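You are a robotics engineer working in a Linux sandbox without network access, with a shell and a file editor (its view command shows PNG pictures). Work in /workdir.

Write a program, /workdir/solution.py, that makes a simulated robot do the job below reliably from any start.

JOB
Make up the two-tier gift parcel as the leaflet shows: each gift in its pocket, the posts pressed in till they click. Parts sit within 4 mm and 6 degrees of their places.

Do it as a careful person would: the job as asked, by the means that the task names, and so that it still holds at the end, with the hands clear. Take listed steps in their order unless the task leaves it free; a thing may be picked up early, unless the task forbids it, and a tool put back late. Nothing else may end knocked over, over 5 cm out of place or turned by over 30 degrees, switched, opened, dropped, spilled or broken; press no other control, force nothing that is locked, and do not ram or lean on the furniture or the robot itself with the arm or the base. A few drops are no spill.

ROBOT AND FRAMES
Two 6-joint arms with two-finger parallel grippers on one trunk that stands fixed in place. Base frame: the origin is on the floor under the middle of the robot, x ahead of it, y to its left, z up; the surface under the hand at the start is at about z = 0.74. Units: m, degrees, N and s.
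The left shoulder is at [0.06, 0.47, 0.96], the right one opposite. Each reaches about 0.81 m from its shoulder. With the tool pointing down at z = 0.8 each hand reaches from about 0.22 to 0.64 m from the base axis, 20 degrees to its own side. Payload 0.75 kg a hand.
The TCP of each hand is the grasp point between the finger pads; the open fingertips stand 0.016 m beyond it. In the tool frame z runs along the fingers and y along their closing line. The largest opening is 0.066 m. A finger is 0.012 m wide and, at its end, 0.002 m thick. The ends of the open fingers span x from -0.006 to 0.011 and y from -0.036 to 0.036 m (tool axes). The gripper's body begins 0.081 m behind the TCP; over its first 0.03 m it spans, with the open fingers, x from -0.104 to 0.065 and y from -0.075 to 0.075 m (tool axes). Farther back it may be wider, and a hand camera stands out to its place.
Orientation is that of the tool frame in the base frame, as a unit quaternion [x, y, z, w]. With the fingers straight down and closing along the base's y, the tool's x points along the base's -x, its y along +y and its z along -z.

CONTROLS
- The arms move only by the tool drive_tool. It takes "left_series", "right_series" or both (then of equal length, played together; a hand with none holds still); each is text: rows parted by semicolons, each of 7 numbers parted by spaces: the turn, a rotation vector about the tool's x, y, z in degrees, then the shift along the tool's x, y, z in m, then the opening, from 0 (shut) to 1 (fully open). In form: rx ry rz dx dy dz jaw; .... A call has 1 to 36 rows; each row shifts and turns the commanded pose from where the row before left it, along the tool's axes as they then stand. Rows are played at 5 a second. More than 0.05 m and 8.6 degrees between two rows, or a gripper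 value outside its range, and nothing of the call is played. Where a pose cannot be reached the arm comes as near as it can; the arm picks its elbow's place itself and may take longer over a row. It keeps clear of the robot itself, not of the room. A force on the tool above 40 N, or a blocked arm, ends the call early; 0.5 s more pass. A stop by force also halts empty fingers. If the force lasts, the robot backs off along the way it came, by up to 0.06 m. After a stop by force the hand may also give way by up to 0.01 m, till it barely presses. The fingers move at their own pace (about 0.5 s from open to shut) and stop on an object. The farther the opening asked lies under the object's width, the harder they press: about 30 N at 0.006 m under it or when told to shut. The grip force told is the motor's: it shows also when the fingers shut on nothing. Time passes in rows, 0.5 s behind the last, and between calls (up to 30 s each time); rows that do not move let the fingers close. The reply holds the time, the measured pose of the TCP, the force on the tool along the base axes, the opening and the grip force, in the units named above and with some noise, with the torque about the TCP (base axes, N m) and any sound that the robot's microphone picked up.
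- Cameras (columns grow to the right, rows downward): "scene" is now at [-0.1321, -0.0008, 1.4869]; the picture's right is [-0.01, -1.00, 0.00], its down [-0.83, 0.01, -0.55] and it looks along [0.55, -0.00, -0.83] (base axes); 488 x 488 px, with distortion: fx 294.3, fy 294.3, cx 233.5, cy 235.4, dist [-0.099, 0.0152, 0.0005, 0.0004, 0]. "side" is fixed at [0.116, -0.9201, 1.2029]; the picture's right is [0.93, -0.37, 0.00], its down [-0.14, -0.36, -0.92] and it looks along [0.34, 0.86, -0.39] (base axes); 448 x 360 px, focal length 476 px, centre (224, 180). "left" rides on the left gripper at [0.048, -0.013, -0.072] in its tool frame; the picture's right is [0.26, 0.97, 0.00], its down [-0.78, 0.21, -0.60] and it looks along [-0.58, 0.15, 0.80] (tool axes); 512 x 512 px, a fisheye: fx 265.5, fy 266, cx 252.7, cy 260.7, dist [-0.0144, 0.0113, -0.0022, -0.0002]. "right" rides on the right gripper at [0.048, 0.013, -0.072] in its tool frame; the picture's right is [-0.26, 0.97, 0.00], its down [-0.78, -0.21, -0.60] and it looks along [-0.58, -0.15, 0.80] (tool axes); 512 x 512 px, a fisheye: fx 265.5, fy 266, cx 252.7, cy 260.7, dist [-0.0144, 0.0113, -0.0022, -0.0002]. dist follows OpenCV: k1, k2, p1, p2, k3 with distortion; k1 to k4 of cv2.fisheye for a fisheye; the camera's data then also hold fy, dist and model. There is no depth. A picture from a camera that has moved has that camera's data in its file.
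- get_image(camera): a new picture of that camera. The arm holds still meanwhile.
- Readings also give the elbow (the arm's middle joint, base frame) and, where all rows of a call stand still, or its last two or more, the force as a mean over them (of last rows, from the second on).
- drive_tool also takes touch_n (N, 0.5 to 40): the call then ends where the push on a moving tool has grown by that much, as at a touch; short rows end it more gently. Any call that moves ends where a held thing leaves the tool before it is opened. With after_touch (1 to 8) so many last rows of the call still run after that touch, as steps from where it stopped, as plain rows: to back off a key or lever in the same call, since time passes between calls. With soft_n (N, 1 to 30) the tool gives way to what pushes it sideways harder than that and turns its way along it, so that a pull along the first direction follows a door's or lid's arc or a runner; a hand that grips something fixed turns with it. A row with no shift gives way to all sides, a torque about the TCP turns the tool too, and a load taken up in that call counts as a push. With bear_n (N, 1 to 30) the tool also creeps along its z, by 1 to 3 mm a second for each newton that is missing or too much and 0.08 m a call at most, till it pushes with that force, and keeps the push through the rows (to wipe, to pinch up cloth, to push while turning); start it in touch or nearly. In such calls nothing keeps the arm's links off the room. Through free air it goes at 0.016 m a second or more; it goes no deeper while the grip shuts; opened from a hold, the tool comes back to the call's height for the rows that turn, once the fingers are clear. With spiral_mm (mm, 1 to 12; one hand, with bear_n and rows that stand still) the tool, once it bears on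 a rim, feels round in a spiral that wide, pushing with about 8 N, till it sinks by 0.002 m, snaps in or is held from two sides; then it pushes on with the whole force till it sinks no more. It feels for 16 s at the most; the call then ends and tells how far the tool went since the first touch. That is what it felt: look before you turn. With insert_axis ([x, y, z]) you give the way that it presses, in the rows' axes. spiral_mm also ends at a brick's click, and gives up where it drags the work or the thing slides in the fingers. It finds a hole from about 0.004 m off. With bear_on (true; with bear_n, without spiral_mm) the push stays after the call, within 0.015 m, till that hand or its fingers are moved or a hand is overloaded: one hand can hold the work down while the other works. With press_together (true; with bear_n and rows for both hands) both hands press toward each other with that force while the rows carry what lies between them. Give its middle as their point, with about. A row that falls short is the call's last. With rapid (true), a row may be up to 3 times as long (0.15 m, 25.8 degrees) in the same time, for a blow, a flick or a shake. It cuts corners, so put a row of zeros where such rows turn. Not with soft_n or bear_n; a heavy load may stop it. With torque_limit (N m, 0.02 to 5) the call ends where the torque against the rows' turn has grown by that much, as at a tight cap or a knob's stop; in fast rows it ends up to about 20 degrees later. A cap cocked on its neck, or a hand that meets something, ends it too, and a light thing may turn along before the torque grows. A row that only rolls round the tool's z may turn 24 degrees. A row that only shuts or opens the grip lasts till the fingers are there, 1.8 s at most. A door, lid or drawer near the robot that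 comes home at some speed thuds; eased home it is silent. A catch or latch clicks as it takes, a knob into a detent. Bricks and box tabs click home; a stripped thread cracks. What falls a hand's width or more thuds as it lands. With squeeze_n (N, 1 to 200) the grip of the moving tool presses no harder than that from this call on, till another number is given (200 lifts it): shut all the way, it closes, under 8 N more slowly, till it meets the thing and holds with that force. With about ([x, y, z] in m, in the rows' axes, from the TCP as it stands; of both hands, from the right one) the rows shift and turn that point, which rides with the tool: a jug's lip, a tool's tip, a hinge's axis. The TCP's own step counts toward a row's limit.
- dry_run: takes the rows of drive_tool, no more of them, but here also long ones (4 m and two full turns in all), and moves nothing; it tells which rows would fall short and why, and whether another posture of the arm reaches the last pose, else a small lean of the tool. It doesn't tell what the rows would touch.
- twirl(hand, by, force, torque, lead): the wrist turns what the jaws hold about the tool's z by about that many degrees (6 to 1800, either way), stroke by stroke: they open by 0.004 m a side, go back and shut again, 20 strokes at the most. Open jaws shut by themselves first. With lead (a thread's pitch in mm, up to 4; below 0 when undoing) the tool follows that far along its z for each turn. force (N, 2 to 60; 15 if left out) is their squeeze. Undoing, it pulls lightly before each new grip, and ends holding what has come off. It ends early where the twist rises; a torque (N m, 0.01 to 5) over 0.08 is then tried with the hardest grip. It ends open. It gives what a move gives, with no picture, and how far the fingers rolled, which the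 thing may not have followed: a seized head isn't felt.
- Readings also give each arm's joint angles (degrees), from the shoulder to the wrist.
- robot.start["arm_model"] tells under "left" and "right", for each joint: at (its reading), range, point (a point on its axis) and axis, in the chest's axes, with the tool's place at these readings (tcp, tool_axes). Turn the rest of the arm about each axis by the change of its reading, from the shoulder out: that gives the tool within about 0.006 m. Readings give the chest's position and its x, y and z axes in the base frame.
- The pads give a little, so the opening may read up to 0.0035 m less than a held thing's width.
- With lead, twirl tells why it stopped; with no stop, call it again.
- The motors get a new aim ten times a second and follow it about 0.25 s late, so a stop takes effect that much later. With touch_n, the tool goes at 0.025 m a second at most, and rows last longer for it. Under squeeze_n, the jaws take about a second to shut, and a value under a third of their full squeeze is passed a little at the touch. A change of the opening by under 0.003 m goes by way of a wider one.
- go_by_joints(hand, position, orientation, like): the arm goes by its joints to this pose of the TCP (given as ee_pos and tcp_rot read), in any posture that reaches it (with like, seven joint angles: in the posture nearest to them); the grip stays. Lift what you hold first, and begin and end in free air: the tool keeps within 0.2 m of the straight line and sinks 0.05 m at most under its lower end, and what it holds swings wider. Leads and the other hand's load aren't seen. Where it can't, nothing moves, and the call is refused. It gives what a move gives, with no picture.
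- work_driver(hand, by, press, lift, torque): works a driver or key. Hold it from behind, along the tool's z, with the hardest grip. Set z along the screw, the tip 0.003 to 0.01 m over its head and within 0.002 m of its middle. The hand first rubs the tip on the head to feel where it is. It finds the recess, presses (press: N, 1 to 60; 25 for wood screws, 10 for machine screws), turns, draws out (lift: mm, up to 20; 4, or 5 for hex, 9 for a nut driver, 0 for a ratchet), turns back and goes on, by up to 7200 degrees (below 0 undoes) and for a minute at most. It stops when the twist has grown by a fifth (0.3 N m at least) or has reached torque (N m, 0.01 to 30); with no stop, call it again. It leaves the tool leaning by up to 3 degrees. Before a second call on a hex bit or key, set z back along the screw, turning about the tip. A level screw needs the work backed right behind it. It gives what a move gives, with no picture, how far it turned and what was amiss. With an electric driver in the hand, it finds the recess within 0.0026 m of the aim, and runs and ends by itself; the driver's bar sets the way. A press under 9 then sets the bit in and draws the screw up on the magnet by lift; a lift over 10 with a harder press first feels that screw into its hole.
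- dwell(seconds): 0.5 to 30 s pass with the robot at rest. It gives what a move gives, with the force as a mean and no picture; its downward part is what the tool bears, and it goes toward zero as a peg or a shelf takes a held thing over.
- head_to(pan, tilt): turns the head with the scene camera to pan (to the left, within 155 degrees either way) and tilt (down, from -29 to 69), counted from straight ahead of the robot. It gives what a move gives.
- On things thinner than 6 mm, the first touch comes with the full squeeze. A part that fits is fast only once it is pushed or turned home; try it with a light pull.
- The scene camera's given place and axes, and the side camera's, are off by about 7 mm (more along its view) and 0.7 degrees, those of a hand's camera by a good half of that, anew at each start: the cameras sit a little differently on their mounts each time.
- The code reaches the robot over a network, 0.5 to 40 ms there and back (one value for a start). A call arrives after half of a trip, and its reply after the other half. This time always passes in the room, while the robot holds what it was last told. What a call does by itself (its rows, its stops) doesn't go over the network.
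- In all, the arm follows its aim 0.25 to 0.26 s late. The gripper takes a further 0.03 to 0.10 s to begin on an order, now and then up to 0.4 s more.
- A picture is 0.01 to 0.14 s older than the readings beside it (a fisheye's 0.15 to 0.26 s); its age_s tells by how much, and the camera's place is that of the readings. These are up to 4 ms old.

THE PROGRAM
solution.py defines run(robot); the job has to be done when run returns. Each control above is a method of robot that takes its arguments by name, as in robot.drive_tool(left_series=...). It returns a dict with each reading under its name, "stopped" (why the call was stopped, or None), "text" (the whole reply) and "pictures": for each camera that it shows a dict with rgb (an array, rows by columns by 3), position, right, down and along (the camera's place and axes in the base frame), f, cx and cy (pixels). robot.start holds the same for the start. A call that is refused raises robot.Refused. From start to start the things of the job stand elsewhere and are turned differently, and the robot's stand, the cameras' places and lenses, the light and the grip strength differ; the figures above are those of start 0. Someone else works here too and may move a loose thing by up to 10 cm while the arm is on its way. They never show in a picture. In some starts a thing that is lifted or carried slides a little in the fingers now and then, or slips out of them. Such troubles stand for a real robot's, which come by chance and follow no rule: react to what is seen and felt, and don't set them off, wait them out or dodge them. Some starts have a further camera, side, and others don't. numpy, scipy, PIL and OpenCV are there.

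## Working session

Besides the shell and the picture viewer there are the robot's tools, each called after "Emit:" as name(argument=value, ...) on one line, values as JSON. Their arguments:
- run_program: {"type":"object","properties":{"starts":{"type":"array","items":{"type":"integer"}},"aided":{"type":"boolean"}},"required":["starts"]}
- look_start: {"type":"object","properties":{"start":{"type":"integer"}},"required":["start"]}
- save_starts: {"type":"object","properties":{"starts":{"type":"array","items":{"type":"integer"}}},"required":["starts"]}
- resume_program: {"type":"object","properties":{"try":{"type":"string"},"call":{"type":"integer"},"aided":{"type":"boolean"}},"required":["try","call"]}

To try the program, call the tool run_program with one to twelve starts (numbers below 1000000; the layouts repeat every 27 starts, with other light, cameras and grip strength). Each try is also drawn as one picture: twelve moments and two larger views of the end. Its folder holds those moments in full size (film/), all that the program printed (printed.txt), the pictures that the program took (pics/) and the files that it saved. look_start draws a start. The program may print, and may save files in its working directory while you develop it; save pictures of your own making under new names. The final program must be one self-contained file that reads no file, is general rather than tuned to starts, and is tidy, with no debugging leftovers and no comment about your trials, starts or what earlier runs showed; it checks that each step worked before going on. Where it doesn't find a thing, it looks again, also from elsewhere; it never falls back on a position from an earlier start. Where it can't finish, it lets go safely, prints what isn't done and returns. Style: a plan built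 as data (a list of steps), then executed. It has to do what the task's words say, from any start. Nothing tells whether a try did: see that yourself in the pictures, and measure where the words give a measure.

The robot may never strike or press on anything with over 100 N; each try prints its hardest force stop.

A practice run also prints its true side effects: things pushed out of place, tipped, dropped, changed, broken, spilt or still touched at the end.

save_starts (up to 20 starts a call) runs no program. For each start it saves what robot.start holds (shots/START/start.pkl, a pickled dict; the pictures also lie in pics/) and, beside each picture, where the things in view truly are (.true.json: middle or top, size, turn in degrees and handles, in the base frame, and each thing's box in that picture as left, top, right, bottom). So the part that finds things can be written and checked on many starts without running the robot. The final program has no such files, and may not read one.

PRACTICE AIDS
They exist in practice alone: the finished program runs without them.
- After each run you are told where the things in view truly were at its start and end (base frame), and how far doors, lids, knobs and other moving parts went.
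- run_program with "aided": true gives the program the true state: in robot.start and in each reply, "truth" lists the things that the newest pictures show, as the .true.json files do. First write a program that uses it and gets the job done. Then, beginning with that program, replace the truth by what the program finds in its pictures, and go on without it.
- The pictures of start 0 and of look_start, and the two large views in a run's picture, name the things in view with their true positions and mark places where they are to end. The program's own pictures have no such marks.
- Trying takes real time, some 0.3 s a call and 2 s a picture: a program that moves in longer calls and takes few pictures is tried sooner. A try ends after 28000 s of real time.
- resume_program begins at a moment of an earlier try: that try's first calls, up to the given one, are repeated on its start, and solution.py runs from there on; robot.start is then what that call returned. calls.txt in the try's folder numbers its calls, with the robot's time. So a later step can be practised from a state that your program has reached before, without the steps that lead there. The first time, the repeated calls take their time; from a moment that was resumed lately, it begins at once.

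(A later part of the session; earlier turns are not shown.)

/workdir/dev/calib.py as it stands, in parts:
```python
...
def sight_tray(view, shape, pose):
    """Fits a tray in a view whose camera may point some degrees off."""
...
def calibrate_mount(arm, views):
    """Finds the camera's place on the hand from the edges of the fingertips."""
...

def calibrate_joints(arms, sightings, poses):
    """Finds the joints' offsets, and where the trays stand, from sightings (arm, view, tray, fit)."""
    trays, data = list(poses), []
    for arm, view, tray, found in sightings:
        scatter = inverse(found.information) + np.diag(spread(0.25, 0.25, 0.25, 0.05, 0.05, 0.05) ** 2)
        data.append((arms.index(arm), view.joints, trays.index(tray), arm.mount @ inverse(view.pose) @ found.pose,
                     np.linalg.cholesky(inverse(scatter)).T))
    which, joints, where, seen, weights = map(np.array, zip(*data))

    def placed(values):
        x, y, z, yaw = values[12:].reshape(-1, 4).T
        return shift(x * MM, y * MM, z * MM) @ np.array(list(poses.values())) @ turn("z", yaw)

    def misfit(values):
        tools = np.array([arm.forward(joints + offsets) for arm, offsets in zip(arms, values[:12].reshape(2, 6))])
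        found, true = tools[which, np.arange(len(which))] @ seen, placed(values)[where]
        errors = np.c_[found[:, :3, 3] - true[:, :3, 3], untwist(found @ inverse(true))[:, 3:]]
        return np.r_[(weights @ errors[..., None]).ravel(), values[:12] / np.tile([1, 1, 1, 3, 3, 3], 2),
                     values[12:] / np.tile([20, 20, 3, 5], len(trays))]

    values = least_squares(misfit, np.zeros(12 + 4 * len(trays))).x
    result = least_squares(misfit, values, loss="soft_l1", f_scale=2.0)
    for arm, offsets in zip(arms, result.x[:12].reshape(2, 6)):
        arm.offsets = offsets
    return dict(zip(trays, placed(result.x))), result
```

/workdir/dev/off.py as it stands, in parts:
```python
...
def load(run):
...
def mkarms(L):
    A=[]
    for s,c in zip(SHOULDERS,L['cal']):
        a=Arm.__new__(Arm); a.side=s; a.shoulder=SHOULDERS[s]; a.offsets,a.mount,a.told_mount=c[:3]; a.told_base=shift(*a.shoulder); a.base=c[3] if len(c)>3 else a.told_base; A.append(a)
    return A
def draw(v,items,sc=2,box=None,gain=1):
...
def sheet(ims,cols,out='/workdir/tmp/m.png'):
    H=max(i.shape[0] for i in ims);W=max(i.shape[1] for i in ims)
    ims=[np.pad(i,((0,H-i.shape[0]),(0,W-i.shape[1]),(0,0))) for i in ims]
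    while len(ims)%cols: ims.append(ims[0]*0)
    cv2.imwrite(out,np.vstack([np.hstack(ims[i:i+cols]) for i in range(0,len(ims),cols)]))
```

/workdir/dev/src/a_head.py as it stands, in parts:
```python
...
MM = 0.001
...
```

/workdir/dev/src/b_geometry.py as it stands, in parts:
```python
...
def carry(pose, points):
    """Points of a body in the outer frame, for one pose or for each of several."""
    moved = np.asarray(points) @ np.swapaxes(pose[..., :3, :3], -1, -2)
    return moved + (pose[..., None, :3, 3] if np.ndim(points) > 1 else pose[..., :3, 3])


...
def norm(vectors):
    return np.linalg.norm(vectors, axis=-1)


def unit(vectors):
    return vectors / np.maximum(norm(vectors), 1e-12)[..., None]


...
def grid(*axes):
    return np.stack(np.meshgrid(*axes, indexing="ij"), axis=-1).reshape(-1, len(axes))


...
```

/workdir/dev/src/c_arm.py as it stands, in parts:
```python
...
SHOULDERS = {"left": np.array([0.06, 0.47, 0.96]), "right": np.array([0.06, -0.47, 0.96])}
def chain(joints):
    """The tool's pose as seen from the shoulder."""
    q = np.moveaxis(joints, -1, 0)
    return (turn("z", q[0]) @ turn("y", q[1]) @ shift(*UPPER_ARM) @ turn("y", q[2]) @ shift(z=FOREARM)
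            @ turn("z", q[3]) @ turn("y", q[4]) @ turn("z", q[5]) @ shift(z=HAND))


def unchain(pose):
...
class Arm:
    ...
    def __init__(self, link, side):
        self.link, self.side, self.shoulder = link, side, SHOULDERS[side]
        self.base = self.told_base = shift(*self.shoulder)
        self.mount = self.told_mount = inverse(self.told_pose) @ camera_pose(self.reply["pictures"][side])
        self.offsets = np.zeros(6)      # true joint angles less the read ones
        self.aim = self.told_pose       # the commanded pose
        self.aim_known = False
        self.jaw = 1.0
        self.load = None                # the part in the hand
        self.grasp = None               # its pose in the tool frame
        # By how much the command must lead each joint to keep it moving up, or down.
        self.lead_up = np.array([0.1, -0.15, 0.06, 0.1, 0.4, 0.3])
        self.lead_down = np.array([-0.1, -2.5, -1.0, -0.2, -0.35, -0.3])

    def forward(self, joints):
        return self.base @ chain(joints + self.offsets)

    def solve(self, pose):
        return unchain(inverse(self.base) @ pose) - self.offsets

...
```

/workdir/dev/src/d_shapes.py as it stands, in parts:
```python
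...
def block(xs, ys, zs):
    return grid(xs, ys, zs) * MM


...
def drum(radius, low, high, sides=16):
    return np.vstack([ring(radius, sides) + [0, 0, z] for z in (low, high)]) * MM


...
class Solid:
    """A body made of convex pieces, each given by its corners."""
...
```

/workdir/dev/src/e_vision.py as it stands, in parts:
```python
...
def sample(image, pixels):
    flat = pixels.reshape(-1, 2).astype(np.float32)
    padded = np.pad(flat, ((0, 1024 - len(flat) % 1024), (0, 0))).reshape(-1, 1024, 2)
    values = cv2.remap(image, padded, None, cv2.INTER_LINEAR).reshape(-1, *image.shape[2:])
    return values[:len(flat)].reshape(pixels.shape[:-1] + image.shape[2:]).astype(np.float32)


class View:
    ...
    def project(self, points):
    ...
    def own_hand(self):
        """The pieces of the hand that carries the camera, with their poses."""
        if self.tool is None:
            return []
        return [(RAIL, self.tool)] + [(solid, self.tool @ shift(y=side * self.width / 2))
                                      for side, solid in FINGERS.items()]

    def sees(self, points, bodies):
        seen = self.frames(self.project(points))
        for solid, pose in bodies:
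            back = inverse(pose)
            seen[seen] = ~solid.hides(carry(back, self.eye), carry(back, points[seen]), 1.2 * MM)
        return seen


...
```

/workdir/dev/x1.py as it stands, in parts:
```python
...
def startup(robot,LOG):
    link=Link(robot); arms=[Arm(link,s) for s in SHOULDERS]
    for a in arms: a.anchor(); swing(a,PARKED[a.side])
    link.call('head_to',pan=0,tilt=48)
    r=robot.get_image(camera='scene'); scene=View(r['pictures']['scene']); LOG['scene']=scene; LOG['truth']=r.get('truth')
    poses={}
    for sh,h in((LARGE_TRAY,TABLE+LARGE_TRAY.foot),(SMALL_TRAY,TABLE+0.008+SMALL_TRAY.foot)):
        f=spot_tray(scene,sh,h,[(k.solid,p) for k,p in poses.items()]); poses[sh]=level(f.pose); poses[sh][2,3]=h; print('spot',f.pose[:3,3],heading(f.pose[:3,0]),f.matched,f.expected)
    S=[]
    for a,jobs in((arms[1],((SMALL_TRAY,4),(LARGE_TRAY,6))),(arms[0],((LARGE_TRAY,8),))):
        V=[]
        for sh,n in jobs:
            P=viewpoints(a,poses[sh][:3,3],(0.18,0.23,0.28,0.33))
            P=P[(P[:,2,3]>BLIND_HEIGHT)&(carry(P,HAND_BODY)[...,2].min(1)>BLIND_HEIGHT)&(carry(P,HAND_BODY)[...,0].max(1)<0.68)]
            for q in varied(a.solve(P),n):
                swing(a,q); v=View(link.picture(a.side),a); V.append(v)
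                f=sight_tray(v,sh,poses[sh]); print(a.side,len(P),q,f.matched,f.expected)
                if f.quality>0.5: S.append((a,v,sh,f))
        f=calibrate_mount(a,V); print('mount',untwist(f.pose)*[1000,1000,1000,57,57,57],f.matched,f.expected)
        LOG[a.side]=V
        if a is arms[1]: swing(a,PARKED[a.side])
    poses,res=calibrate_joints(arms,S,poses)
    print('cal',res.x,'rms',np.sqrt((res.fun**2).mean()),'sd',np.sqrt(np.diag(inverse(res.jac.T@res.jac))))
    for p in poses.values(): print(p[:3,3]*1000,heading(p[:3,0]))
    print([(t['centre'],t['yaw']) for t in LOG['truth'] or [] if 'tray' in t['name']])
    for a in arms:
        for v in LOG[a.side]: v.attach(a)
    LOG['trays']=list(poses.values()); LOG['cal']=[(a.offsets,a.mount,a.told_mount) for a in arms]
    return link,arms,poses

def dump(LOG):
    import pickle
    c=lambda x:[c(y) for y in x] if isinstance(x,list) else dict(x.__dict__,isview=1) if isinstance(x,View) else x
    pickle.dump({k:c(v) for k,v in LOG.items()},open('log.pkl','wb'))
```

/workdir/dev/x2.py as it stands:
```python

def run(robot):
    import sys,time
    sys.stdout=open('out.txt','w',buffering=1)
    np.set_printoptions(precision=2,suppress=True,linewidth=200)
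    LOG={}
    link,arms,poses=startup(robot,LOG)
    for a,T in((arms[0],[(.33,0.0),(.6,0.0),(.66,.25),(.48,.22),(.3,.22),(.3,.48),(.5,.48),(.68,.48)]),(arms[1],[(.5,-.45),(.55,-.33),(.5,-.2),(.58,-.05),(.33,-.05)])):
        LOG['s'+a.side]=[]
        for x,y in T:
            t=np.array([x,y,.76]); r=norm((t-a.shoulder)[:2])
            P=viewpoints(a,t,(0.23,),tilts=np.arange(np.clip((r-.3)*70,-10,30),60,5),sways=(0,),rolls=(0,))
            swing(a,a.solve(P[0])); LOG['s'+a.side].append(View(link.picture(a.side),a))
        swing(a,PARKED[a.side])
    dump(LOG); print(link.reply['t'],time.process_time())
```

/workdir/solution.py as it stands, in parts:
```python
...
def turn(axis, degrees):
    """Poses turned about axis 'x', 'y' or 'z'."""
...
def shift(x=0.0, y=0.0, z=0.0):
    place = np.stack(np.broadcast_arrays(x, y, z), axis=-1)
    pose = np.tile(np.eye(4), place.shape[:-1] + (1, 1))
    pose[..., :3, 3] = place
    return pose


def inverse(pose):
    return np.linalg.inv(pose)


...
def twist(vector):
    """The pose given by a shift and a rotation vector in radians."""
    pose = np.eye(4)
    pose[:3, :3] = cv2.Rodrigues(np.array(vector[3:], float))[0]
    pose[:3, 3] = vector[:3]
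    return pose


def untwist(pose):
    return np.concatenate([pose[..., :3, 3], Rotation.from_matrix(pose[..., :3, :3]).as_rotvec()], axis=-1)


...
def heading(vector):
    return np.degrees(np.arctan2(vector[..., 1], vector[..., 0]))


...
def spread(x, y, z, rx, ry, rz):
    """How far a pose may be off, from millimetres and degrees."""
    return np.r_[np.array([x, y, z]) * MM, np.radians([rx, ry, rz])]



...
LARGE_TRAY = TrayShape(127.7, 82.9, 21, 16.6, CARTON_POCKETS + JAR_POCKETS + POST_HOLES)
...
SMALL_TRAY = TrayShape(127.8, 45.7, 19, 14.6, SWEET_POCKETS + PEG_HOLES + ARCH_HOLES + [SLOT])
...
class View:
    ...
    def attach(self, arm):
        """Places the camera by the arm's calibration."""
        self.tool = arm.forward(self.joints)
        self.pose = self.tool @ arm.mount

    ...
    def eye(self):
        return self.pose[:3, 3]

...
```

```bash
cd /workdir/dev; python3 - <<'EOF'
s=open('calib.py').read()
i=s.index('def calibrate_joints')
s=s[:i]+'''def calibrate_arms(arms, sightings, poses):
    """Finds the arms' errors, and where the trays stand, from sightings (arm, view, tray, fit)."""
    trays, data = list(poses), []
    for arm, view, tray, found in sightings:
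        scatter = inverse(found.information) + np.diag(spread(0.3, 0.3, 0.3, 0.06, 0.06, 0.06) ** 2)
        data.append((arms.index(arm), view.joints, trays.index(tray), arm.mount @ inverse(view.pose) @ found.pose,
                     np.linalg.cholesky(inverse(scatter)).T))
    which, joints, where, seen, weights = map(np.array, zip(*data))

    def adopt(values):
        for arm, (base, offsets, flange) in zip(arms, values[:36].reshape(2, 3, 6)):
            arm.base = arm.told_base @ twist(base * spread(4, 3, 1.5, 0.25, 0.4, 0))
            arm.offsets = offsets * [0.5, 0.5, 0.5, 2.5, 2.5, 2.5]
            arm.flange = twist(flange * spread(1, 1, 1, 0.15, 0.15, 0))
        return np.array([poses[tray] @ twist(change * spread(20, 20, 0.5 if tray is LARGE_TRAY else 3, 0, 0, 3))
                         for tray, change in zip(trays, values[36:].reshape(-1, 6))])

    def misfit(values):
        true = adopt(values)[where]
        found = np.array([arm.forward(joints) for arm in arms])[which, np.arange(len(which))] @ seen
        errors = np.c_[found[:, :3, 3] - true[:, :3, 3], untwist(found @ inverse(true))[:, 3:]]
        return np.r_[(weights @ errors[..., None]).ravel(), values]

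    values = least_squares(misfit, np.zeros(36 + 6 * len(trays))).x
    result = least_squares(misfit, values, loss="soft_l1", f_scale=2.0)
    return dict(zip(trays, adopt(result.x))), result

'''
open('calib.py','w').write(s)
s=open('src/c_arm.py').read()
s=s.replace("return self.base @ chain(joints + self.offsets)","return self.base @ chain(joints + self.offsets) @ self.flange").replace("unchain(inverse(self.base) @ pose) - self.offsets","unchain(inverse(self.base) @ pose @ inverse(self.flange)) - self.offsets")
s=s.replace("        self.offsets = np.zeros(6) ","        self.flange = np.eye(4)\n        self.offsets = np.zeros(6) ")
open('src/c_arm.py','w').write(s)
s=open('x1.py').read().replace('calibrate_joints','calibrate_arms').replace("a.told_mount)","a.told_mount,a.base,a.flange)")
open('x1.py','w').write(s)
s=open('off.py').read().replace("else a.told_base;","else a.told_base; a.flange=c[4] if len(c)>3 else np.eye(4);")
open('off.py','w').write(s)
EOF
cat src/[a-e]_*.py calib.py x1.py x2.py > ../solution.py; cat > u6.py <<'EOF'
from off import *
for r in sorted(glob.glob('/workdir/runs/013_*')):
    r=r.split('/')[-1]; L=load(r); A=mkarms(L); S=[]; T=dict(zip((LARGE_TRAY,SMALL_TRAY),L['trays']))
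    tr=[[t for t in L['truth'] if t['name'].startswith(n)][0] for n in('large','small rattan')]
    for a in A:
        calibrate_mount(a,L[a.side])
        for i,v in enumerate(L[a.side]):
            sh=SMALL_TRAY if a is A[1] and i<4 else LARGE_TRAY
            S.append((a,v,sh,sight_tray(v,sh,T[sh])))
    T[LARGE_TRAY][2,3]=.761; T[SMALL_TRAY][2,3]=.767
    P,res=calibrate_arms(A,S,T)
    print(r,np.sqrt((res.fun**2).mean()),[((p[:3,3]-t['centre'])*1000,round(heading(p[:3,0])-t['yaw'],1)) for p,t in zip(P.values(),tr)])
    a,b=[p[:3,3] for p in P.values()]; c,d=[np.array(t['centre']) for t in tr]
    G=shift(*c[:2])@turn('z',heading(d-c)-heading(b-a))@shift(*-a[:2])
    for a in A:
        a.base=G@a.base
        for v in L[a.side]+L['s'+a.side]: v.attach(a)
    L['trays']=[G@p for p in P.values()]; L['cal']=[(a.offsets,a.mount,a.told_mount,a.base,a.flange) for a in A]
    d='/workdir/runs/c'+r[-2:]; os.makedirs(d,exist_ok=True); os.chdir(d); dump(L)
L=load('c40'); sheet([draw(v,[],.95) for v in L['sleft']+L['sright'][:4]],4)
EOF
python3 u6.py
```

```text
013_start27 0.8171086525062222 [(array([ 8.48, -1.41,  5.27]), np.float64(-0.6)), (array([ 5.09, -0.01,  2.99]), np.float64(0.2))]
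013_start29 1.0698638940822733 [(array([-3.34, -7.16,  5.3 ]), np.float64(-1.2)), (array([-6.11, -5.58,  3.71]), np.float64(-0.8))]
013_start39 1.118266206969316 [(array([0.38, 5.65, 5.05]), np.float64(0.5)), (array([2.74, 4.75, 3.42]), np.float64(0.7))]
013_start40 0.8796820550149254 [(array([-2.93,  1.69,  5.14]), np.float64(-0.1)), (array([-2.93,  1.16,  2.22]), np.float64(0.3))]
013_start46 0.7827174784636836 [(array([ 3.49, -2.68,  5.47]), np.float64(0.0)), (array([ 2.98, -2.64,  2.92]), np.float64(-0.1))]
013_start50 0.8574197797434351 [(array([-0.67,  9.82,  5.17]), np.float64(0.9)), (array([3.27, 7.63, 3.51]), np.float64(0.7))]
013_start52 0.6202631694045577 [(array([ 1.59, -5.49,  5.24]), np.float64(-0.5)), (array([-1.51, -4.61,  2.87]), np.float64(-0.6))]
013_start53 0.7602657023658884 [(array([7.66, 7.83, 5.32]), np.float64(1.1)), (array([12.57,  5.73,  3.77]), np.float64(0.6))]
```

View /workdir/tmp/m.png

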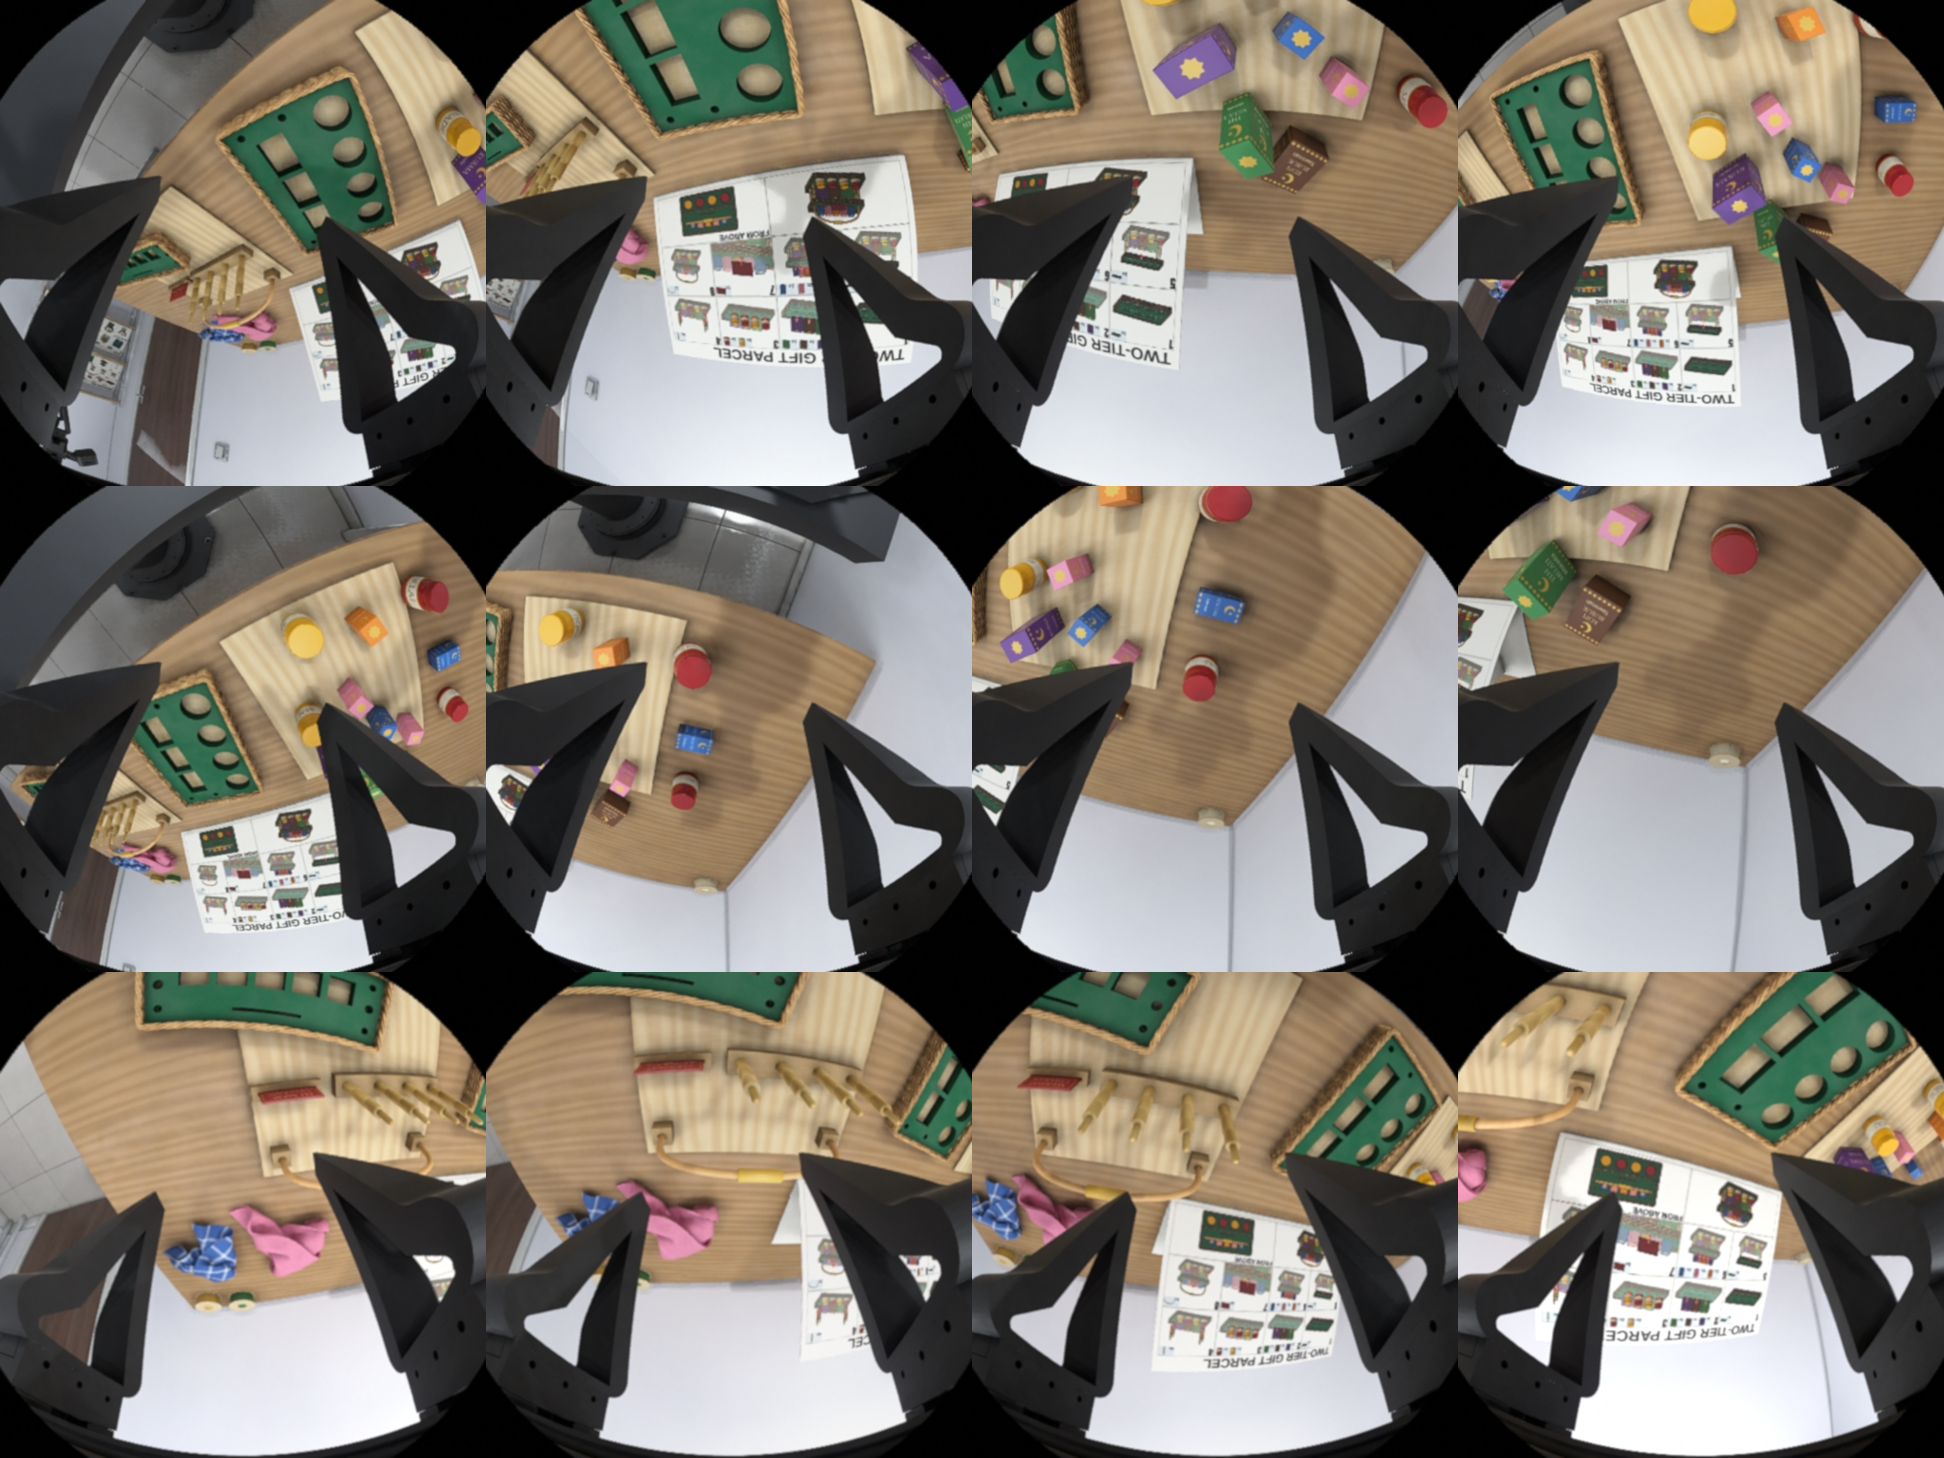

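```bash
cd /workdir/dev; cat >> off.py <<'EOF'
def rect(v,T,xr,zr,sc=4,step=10,plane='xz'):
    xs=np.arange(xr[0],xr[1],1/sc); zs=np.arange(zr[1],zr[0],-1/sc)
    P=(grid(zs,xs,[0.])[:,[1,2,0] if plane=='xz' else [1,0,2]])*MM
    im=sample(v.rgb,v.project(carry(T,P))).reshape(len(zs),len(xs),3)[...,::-1].astype(np.uint8).copy(); o=im.copy()
    for x in range(-(-xr[0]//step)*step,xr[1],step):
        cv2.line(o,(int((x-xr[0])*sc),0),(int((x-xr[0])*sc),9999),(255,0,0),1)
        if x%(2*step)==0: cv2.putText(im,str(x),(int((x-xr[0])*sc)-8,12),0,.4,(0,0,0),1)
    for z in range(-(-zr[0]//step)*step,zr[1],step):
        cv2.line(o,(0,int((zr[1]-z)*sc)),(9999,int((zr[1]-z)*sc)),(255,0,0),1); cv2.putText(im,str(z),(0,int((zr[1]-z)*sc)+4),0,.4,(0,0,0),1)
    return cv2.addWeighted(im,.75,o,.25,0)
def tpose(t): return shift(*t['centre'])@turn('z',t['yaw'])
EOF
cat > u7.py <<'EOF'
from off import *
L=load('c40'); t={t['name']:t for t in L['truth']}
A=tpose(t['rattan arch']); A[2,3]=.748; S=tpose(t['greeting sign']); S[2,3]=.748; print(carry(inverse(A),S[:3,3])*1000)
V=L['right']+L['sright']
def best(T,P,n): return sorted(V,key=lambda v:-v.sees(carry(T,P),v.own_hand()).mean()*abs(unit(v.eye-T[:3,3])@T[:3,1])/norm(v.eye-T[:3,3]))[:n]
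R=A@shift(y=-.095)
ims=[rect(v,A,(-135,135),(-5,125),3.6) for v in best(A,grid(np.linspace(-.11,.11,9),[0],[0,.05,.1]),2)]+[rect(v,R,(-135,135),(-5,145),3.6) for v in best(R,grid(np.linspace(-.11,.11,9),[0],[0,.05,.1]),2)]
ims+=[rect(L['sright'][k],A@shift(z=z),(-140,140),(-120,25),3.4,plane='xy') for k,z in((1,.014),(2,.014))]
sheet(ims,2)
EOF
python3 u7.py
```

```text
[ 94.68 -95.36   0.  ]
```

View /workdir/tmp/m.png

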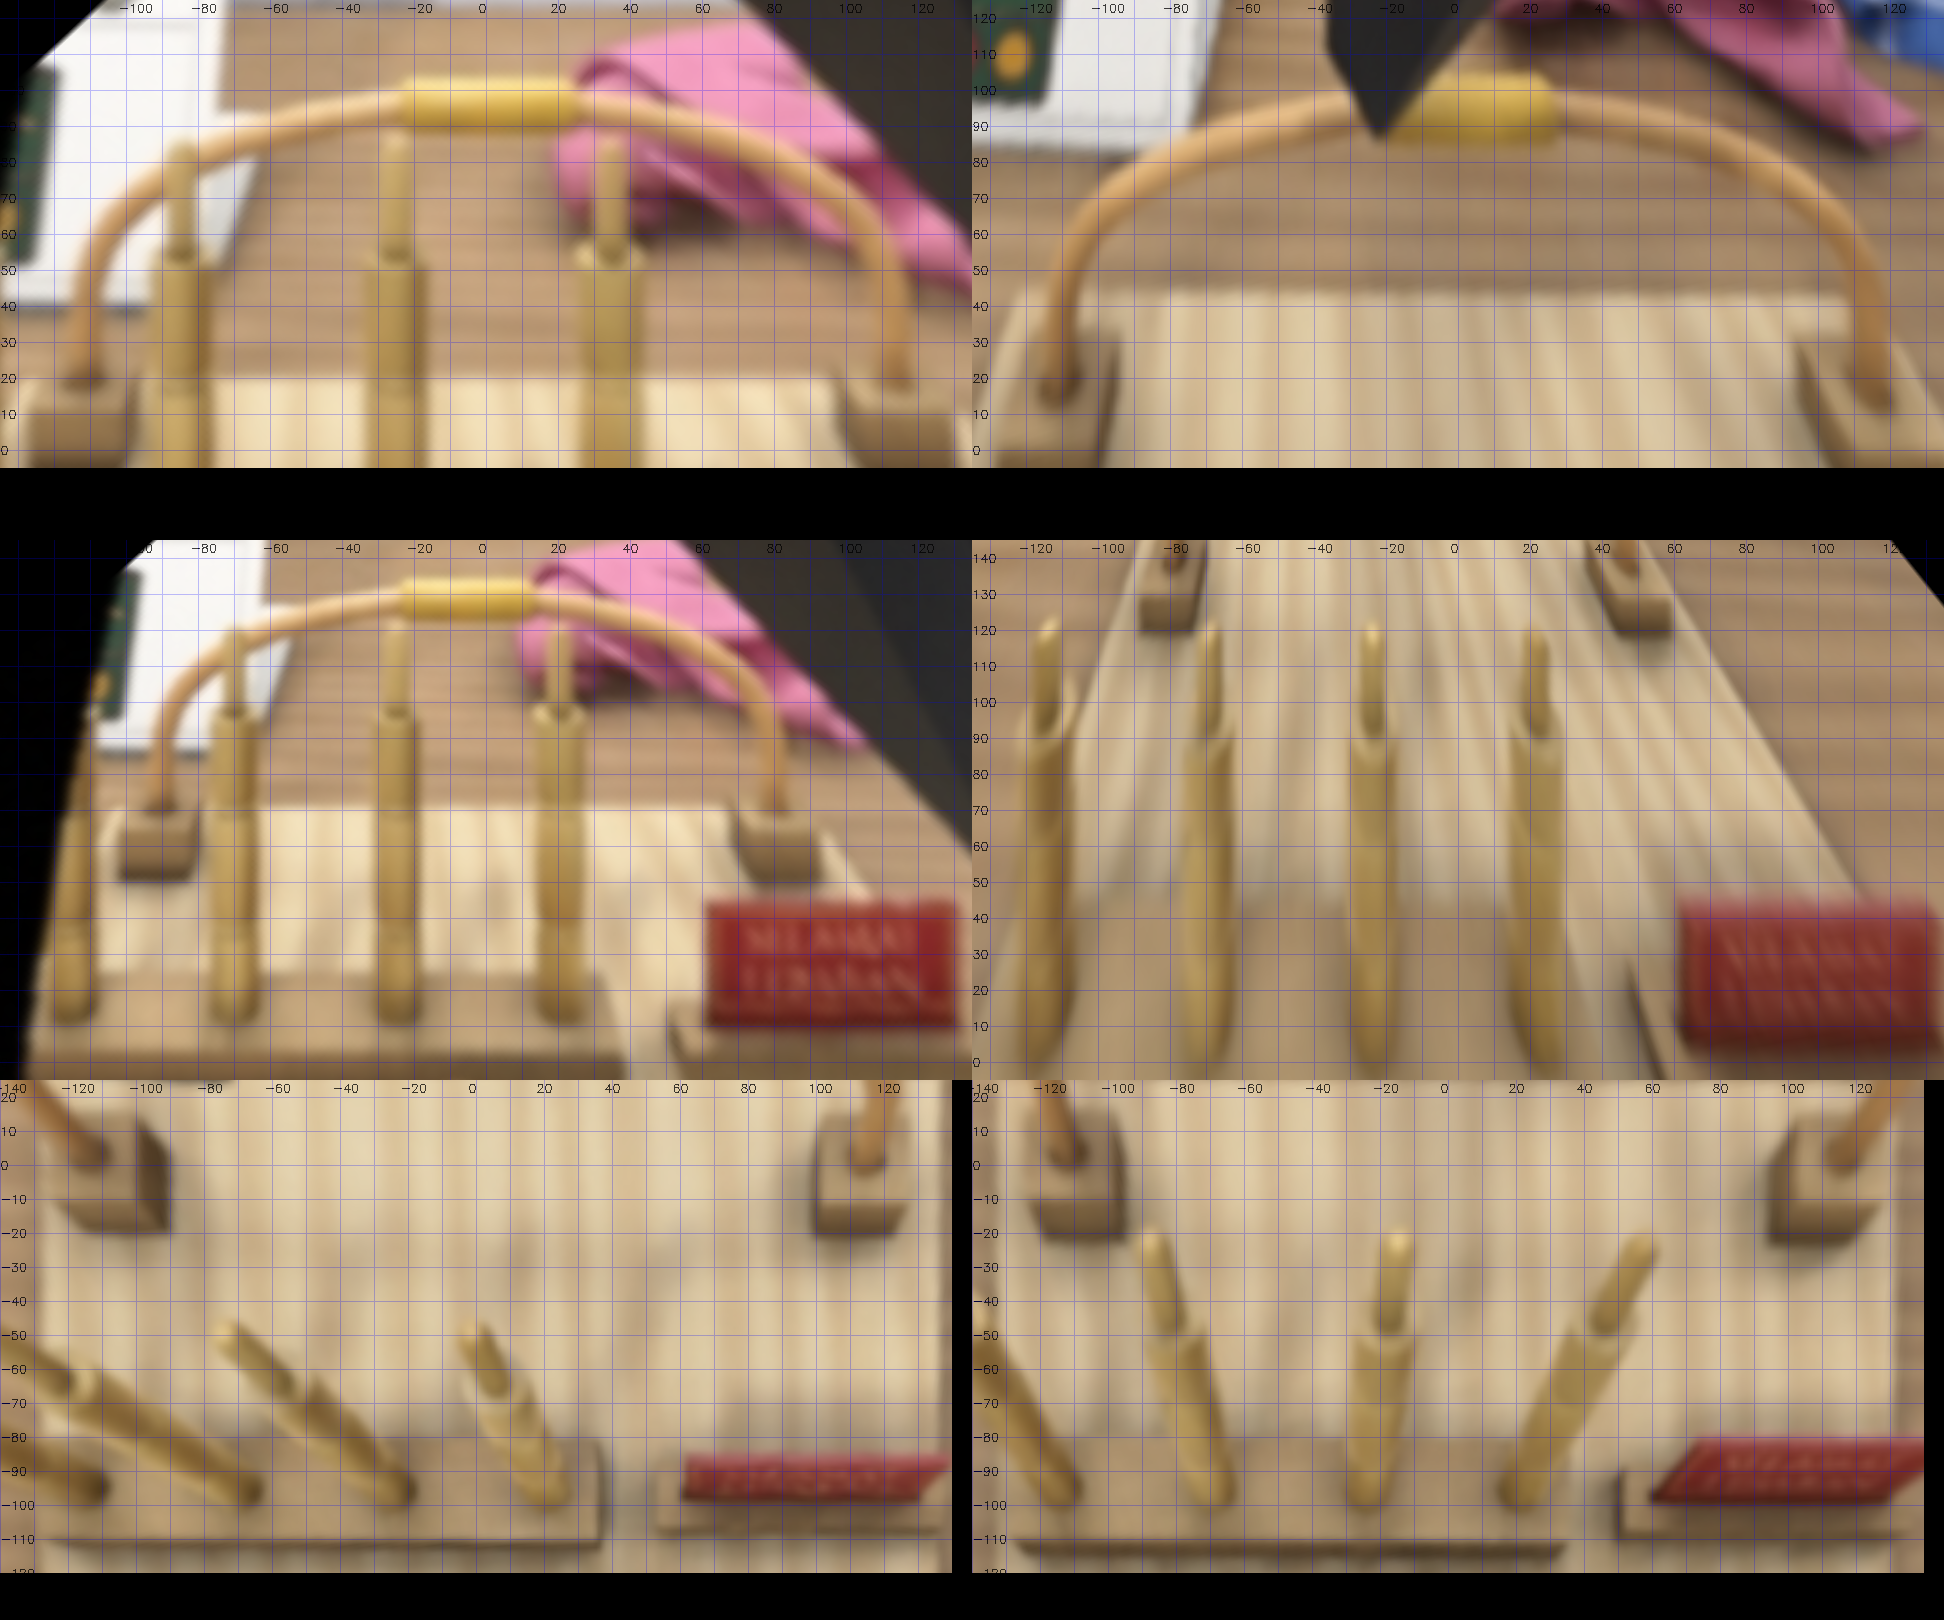

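```bash
cd /workdir/dev; cat > u8.py <<'EOF'
from off import *
ims=[]
for r in('c40','c39'):
  L=load(r)
  for t in L['truth']:
    if 'jar' in t['name'] and t['tilt']==0:
        c=np.array(t['centre']); V=[v for v in L['left']+L['sleft'] if v.sees(c+block((-22,22),(-22,22),(-28,28)),v.own_hand()).all()]
        v=max(V,key=lambda v:norm((v.eye-c)[:2])**2/norm(v.eye-c)**3); T=shift(*c)@turn('z',heading(v.eye-c)+90)
        u=v.project(c); s=265/norm(v.eye-c)*.05; ims.append(draw(v,[(drum(22,-28,28,48),T)],230/s,(u[0]-s,max(0,u[1]-s),u[0]+s,u[1]+s)))
sheet(ims,4)
for r in sorted(glob.glob('/workdir/runs/c??')):
    L=load(r[-3:]); T=L['trays'][0]
    for h in('scene','left','right'):
        o=[]
        for v in ([L[h]] if h=='scene' else L[h]+L['s'+h]):
            P=grid(np.arange(.33,.7,.01),np.arange(-.7,.7,.01),[.74]); P=P[v.sees(P,v.own_hand())&(norm(P-v.eye)<(1.5 if h=='scene' else .5))]
            c=sample(v.rgb,v.project(P)); m=np.median(c,0); o.append(np.r_[np.median(c[:,0]/(c[:,1]+.1)),np.median(c[:,2]/(c[:,1]+.1)),m[1]])
        print(r[-3:],h,np.mean(o,0),np.std(o,0),end='  ')
    print()
EOF
python3 u8.py
```

```text
c27 scene [  1.21   0.73 116.  ] [0. 0. 0.]  c27 left [  1.11   0.76 128.62] [0.04 0.01 8.06]  c27 right [  1.2    0.72 134.77] [ 0.02  0.02 23.83]  
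c29 scene [  1.19   0.76 135.  ] [0. 0. 0.]  c29 left [  1.19   0.75 132.  ] [ 0.04  0.02 16.  ]  c29 right [  1.17   0.74 149.6 ] [ 0.02  0.01 15.76]  
c39 scene [  1.21   0.78 126.  ] [0. 0. 0.]  c39 left [  1.18   0.76 122.12] [0.04 0.01 7.47]  c39 right [  1.24   0.74 113.87] [ 0.03  0.02 21.4 ]  
c40 scene [  1.21   0.77 121.  ] [0. 0. 0.]  c40 left [  1.15   0.76 123.25] [ 0.04  0.01 10.67]  c40 right [  1.18   0.76 137.17] [ 0.03  0.01 18.1 ]  
c46 scene [  1.28   0.73 123.  ] [0. 0. 0.]  c46 left [  1.21   0.74 116.56] [0.04 0.01 9.57]  c46 right [  1.22   0.73 119.33] [ 0.03  0.01 13.93]  
c50 scene [  1.21   0.77 111.  ] [0. 0. 0.]  c50 left [  1.17   0.74 118.59] [0.04 0.01 7.57]  c50 right [  1.14   0.75 197.03] [ 0.05  0.01 16.46]  
c52 scene [  1.16   0.78 133.  ] [0. 0. 0.]  c52 left [  1.23   0.73 136.66] [ 0.05  0.01 12.77]  c52 right [  1.21   0.71 106.03] [ 0.03  0.01 13.64]  
c53 scene [  1.21   0.75 107.  ] [0. 0. 0.]  c53 left [  1.24   0.72 104.25] [0.05 0.01 7.39]  c53 right [  1.19   0.73 127.63] [ 0.03  0.01 16.25]  
```

View /workdir/tmp/m.png

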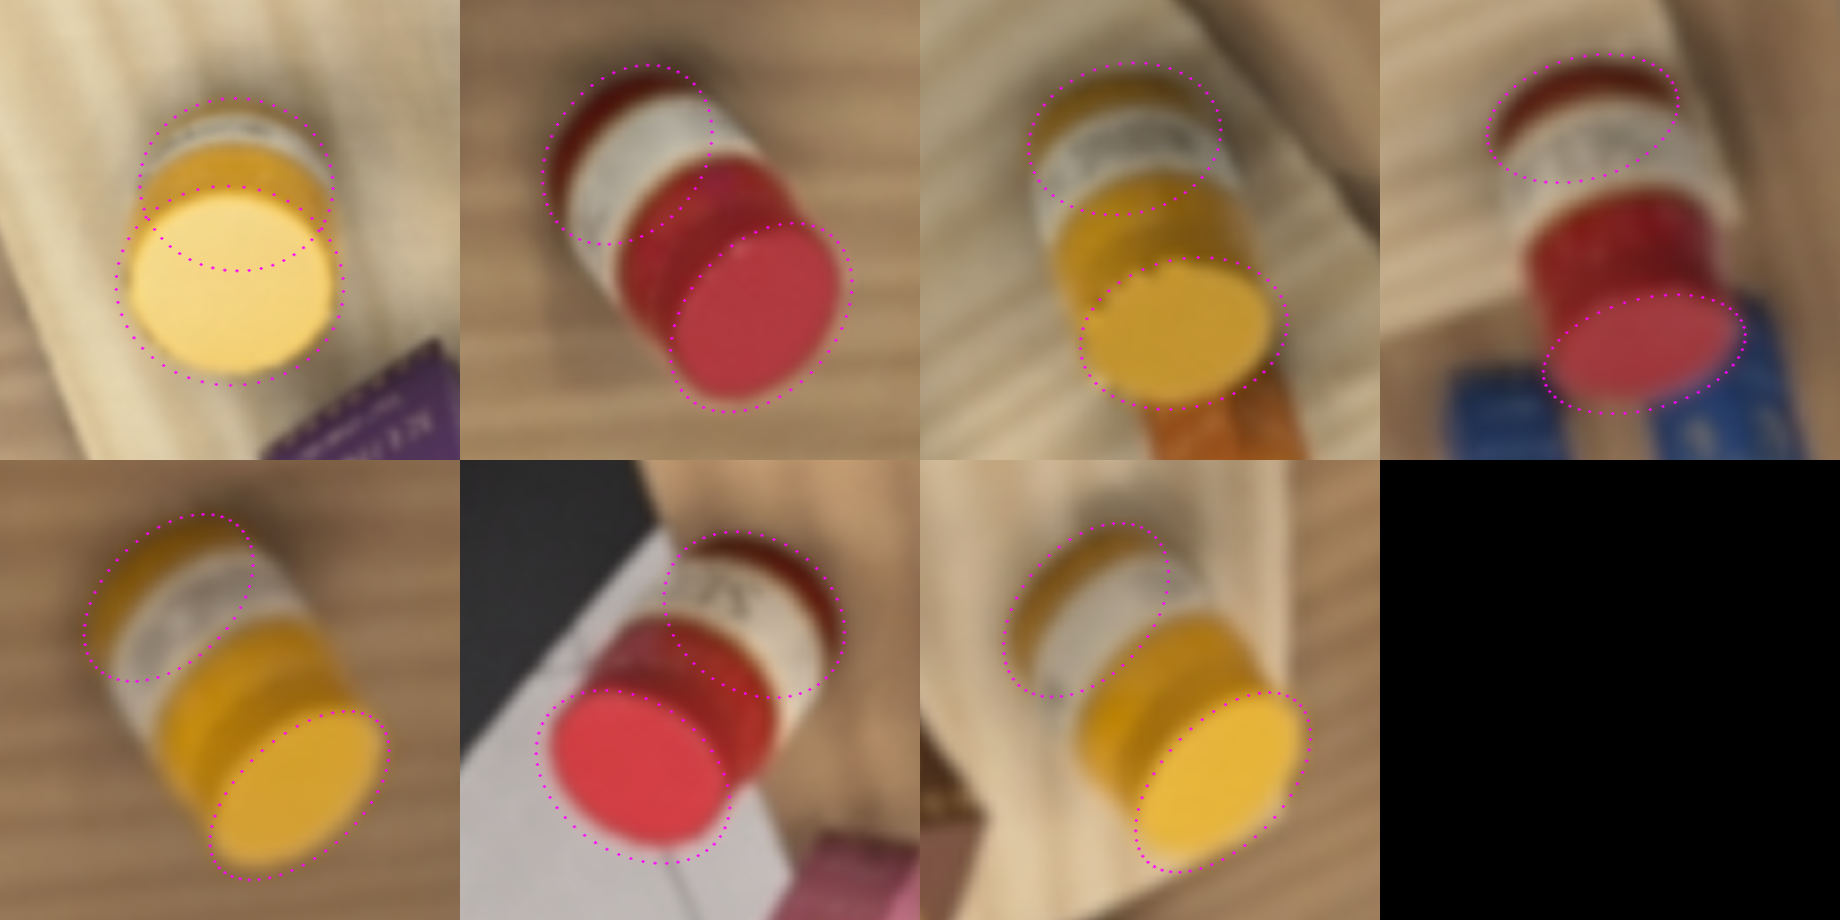

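```bash
cd /workdir/dev; cat > u9.py <<'EOF'
from off import *
rng=np.random.default_rng(0)
S={}
def hsv(c): return cv2.cvtColor(np.float32(c)[None]/255,cv2.COLOR_RGB2HSV)[0]
for r in sorted(glob.glob('/workdir/runs/c??')):
    L=load(r[-3:]); t={t['name']:t for t in L['truth']}; A=tpose(t['rattan arch']); A[2,3]=.748
    B=[]
    for t in L['truth']:
        if 'tray' in t['name'] or 'arch' in t['name']: continue
        s=np.array(t['size'])*500
        if t['tilt']: B.append((None,Solid(block(*[(-45,45)]*2,(-30,40))),tpose(t),None)); continue
        n=t['name'].replace('small ','').split()[0]
        if 'jar' in t['name']: B.append((n,Solid(drum(22,-28,28)),tpose(t),np.vstack([drum(q,20,26) for q in(5,10,15)])))
        else: B.append((n,Solid(block(*np.c_[-s,s])),tpose(t),rng.uniform(-1,1,(60,3))*np.maximum(s-5,0)*MM*([1,1,.6] if n=='greeting' else 1)))
    for x in(-116,-70,-24,22): B.append(('post',Solid(drum(6.5,15,121)),A@shift(x*MM,-.095),grid([0],[0],np.linspace(.02,.09,20))))
    a=np.radians(np.r_[0:70:10j,110:180:10j]); B.append(('arch',None,A,np.c_[112*np.cos(a),0*a,48+48*np.sin(a)]*MM)); B.append(('grip',None,A,grid(np.linspace(-.018,.018,12),[0],[.0965])))
    B.append(('board',None,A,grid(np.linspace(-.08,.08,9),np.linspace(-.06,.01,5),[0]))); B.append(('rack',None,A,grid([-.093,-.047,0],[-.105,-.095,-.085],[.014])))
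    B.append(('table',None,np.eye(4),np.r_[grid(np.linspace(.36,.75,12),[.62,.66,-.62],[.74]),grid([A[0,3]-.3,A[0,3]-.28],A[1,3]+np.linspace(.2,.4,10),[.74])]))
    B.append(('rattan',None,L['trays'][0],grid(np.linspace(-.12,.12,20),[-.087,.087],[.008])))
    for h in SHOULDERS:
        V=L[h]+L['s'+h]; P=grid(np.arange(.33,.7,.01),np.arange(-.7,.7,.01),[.74])
        for v in V:
            for n,_,T,P in B:
                if n is None or (n!='table' and norm(T[:3,3]-v.eye)>.45): continue
                Q=carry(T,P); Q=Q[v.sees(Q,v.own_hand()+[(b[1],b[2]) for b in B if b[1] and b[2] is not T]+[(LARGE_TRAY.solid,L['trays'][0])]*(n=='table'))&(norm(Q-v.eye)<.5)]
                if len(Q)<5: continue
                c=hsv(sample(v.rgb,v.project(Q)))
                if n=='sweet':
                    m=np.median((c[:,0]+180)%360)-180; n='blue' if m<-90 else 'pink' if m<10 else 'orange'
                S.setdefault(n,[]).append(c)
ims=[]
for n,c in S.items():
    c=np.vstack(c); h=c[:,0]; m=np.median((h+180)%360)-180; h=(h-m+180)%360-180+m
    print('%8s'%n,len(c),'H',np.percentile(h,[3,15,50,85,97]).round(),'S',np.percentile(c[:,1],[3,15,50,85,97]),'V',np.percentile(c[:,2],[3,15,50,85,97]))
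    m0=m-45 if abs(m)>60 else -35
    im=np.vstack([np.histogram2d(1-c[:,1],h,[100,135],[(0,1),(m0,m0+90)])[0],np.histogram2d(1-c[:,2],h,[100,135],[(0,1),(m0,m0+90)])[0]])
    im=cv2.applyColorMap(cv2.resize((np.sqrt(im/im.max())*255).astype(np.uint8),None,fx=2,fy=2),cv2.COLORMAP_HOT); cv2.putText(im,n,(5,15),0,.5,(255,255,0),1)
    for x in range(int(m0//10+1)*10,int(m0+90),10): cv2.line(im,(int((x-m0)*3),0),(int((x-m0)*3),400),(90,60,0),1); cv2.putText(im,str(x),(int((x-m0)*3)-8,395),0,.3,(255,255,0),1)
    for y in range(0,400,40): cv2.line(im,(0,y),(270,y),(90,60,0),1)
    ims.append(im)
sheet(ims,6)
EOF
python3 u9.py
```

```text
    date 3047 H [-94. -87. -68. -19.  40.] S [0.25 0.31 0.41 0.48 0.51] V [0.25 0.3  0.41 0.64 0.87]
    blue 5111 H [-318. -144. -141. -136.   28.] S [0.07 0.23 0.45 0.55 0.61] V [0.29 0.34 0.46 0.75 0.9 ]
    post 4478 H [33. 34. 36. 38. 40.] S [0.48 0.53 0.58 0.62 0.66] V [0.42 0.48 0.59 0.75 0.93]
  rattan 5839 H [29. 30. 32. 35. 40.] S [0.37 0.41 0.46 0.5  0.53] V [0.54 0.62 0.72 0.84 0.99]
   table 2145 H [11. 28. 30. 32. 36.] S [0.09 0.35 0.41 0.46 0.49] V [0.4  0.51 0.62 0.74 0.99]
    pink 5368 H [-27. -19.  -8.  12.  42.] S [0.25 0.32 0.42 0.48 0.53] V [0.42 0.54 0.72 0.91 1.  ]
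  coffee 2329 H [16. 18. 23. 31. 42.] S [0.33 0.4  0.54 0.65 0.71] V [0.21 0.27 0.4  0.56 0.89]
   honey 6738 H [38. 40. 42. 47. 51.] S [0.42 0.53 0.7  0.79 0.83] V [0.8  0.85 0.93 1.   1.  ]
     tea 2733 H [ 48.  77. 105. 128. 132.] S [0.31 0.37 0.43 0.48 0.54] V [0.31 0.35 0.46 0.68 0.85]
  orange 1988 H [-11.  25.  28.  35.  44.] S [0.37 0.57 0.74 0.82 0.85] V [0.52 0.61 0.82 0.99 1.  ]
     jam 5241 H [-3. -3. -2.  0.  1.] S [0.35 0.44 0.64 0.68 0.7 ] V [0.56 0.62 0.73 0.82 0.87]
greeting 2687 H [ 5.  7.  9. 11. 14.] S [0.57 0.6  0.66 0.72 0.76] V [0.33 0.39 0.48 0.6  0.73]
    arch 635 H [29. 31. 33. 35. 48.] S [0.36 0.44 0.5  0.56 0.61] V [0.55 0.66 0.79 0.93 1.  ]
    grip 323 H [39. 41. 42. 47. 59.] S [0.41 0.49 0.57 0.62 0.64] V [0.72 0.76 0.91 0.98 1.  ]
   board 1308 H [34. 35. 37. 46. 60.] S [0.09 0.21 0.3  0.34 0.36] V [0.7  0.77 0.89 1.   1.  ]
    rack 263 H [30. 32. 34. 35. 39.] S [0.35 0.37 0.41 0.43 0.45] V [0.57 0.67 0.75 0.9  1.  ]
```

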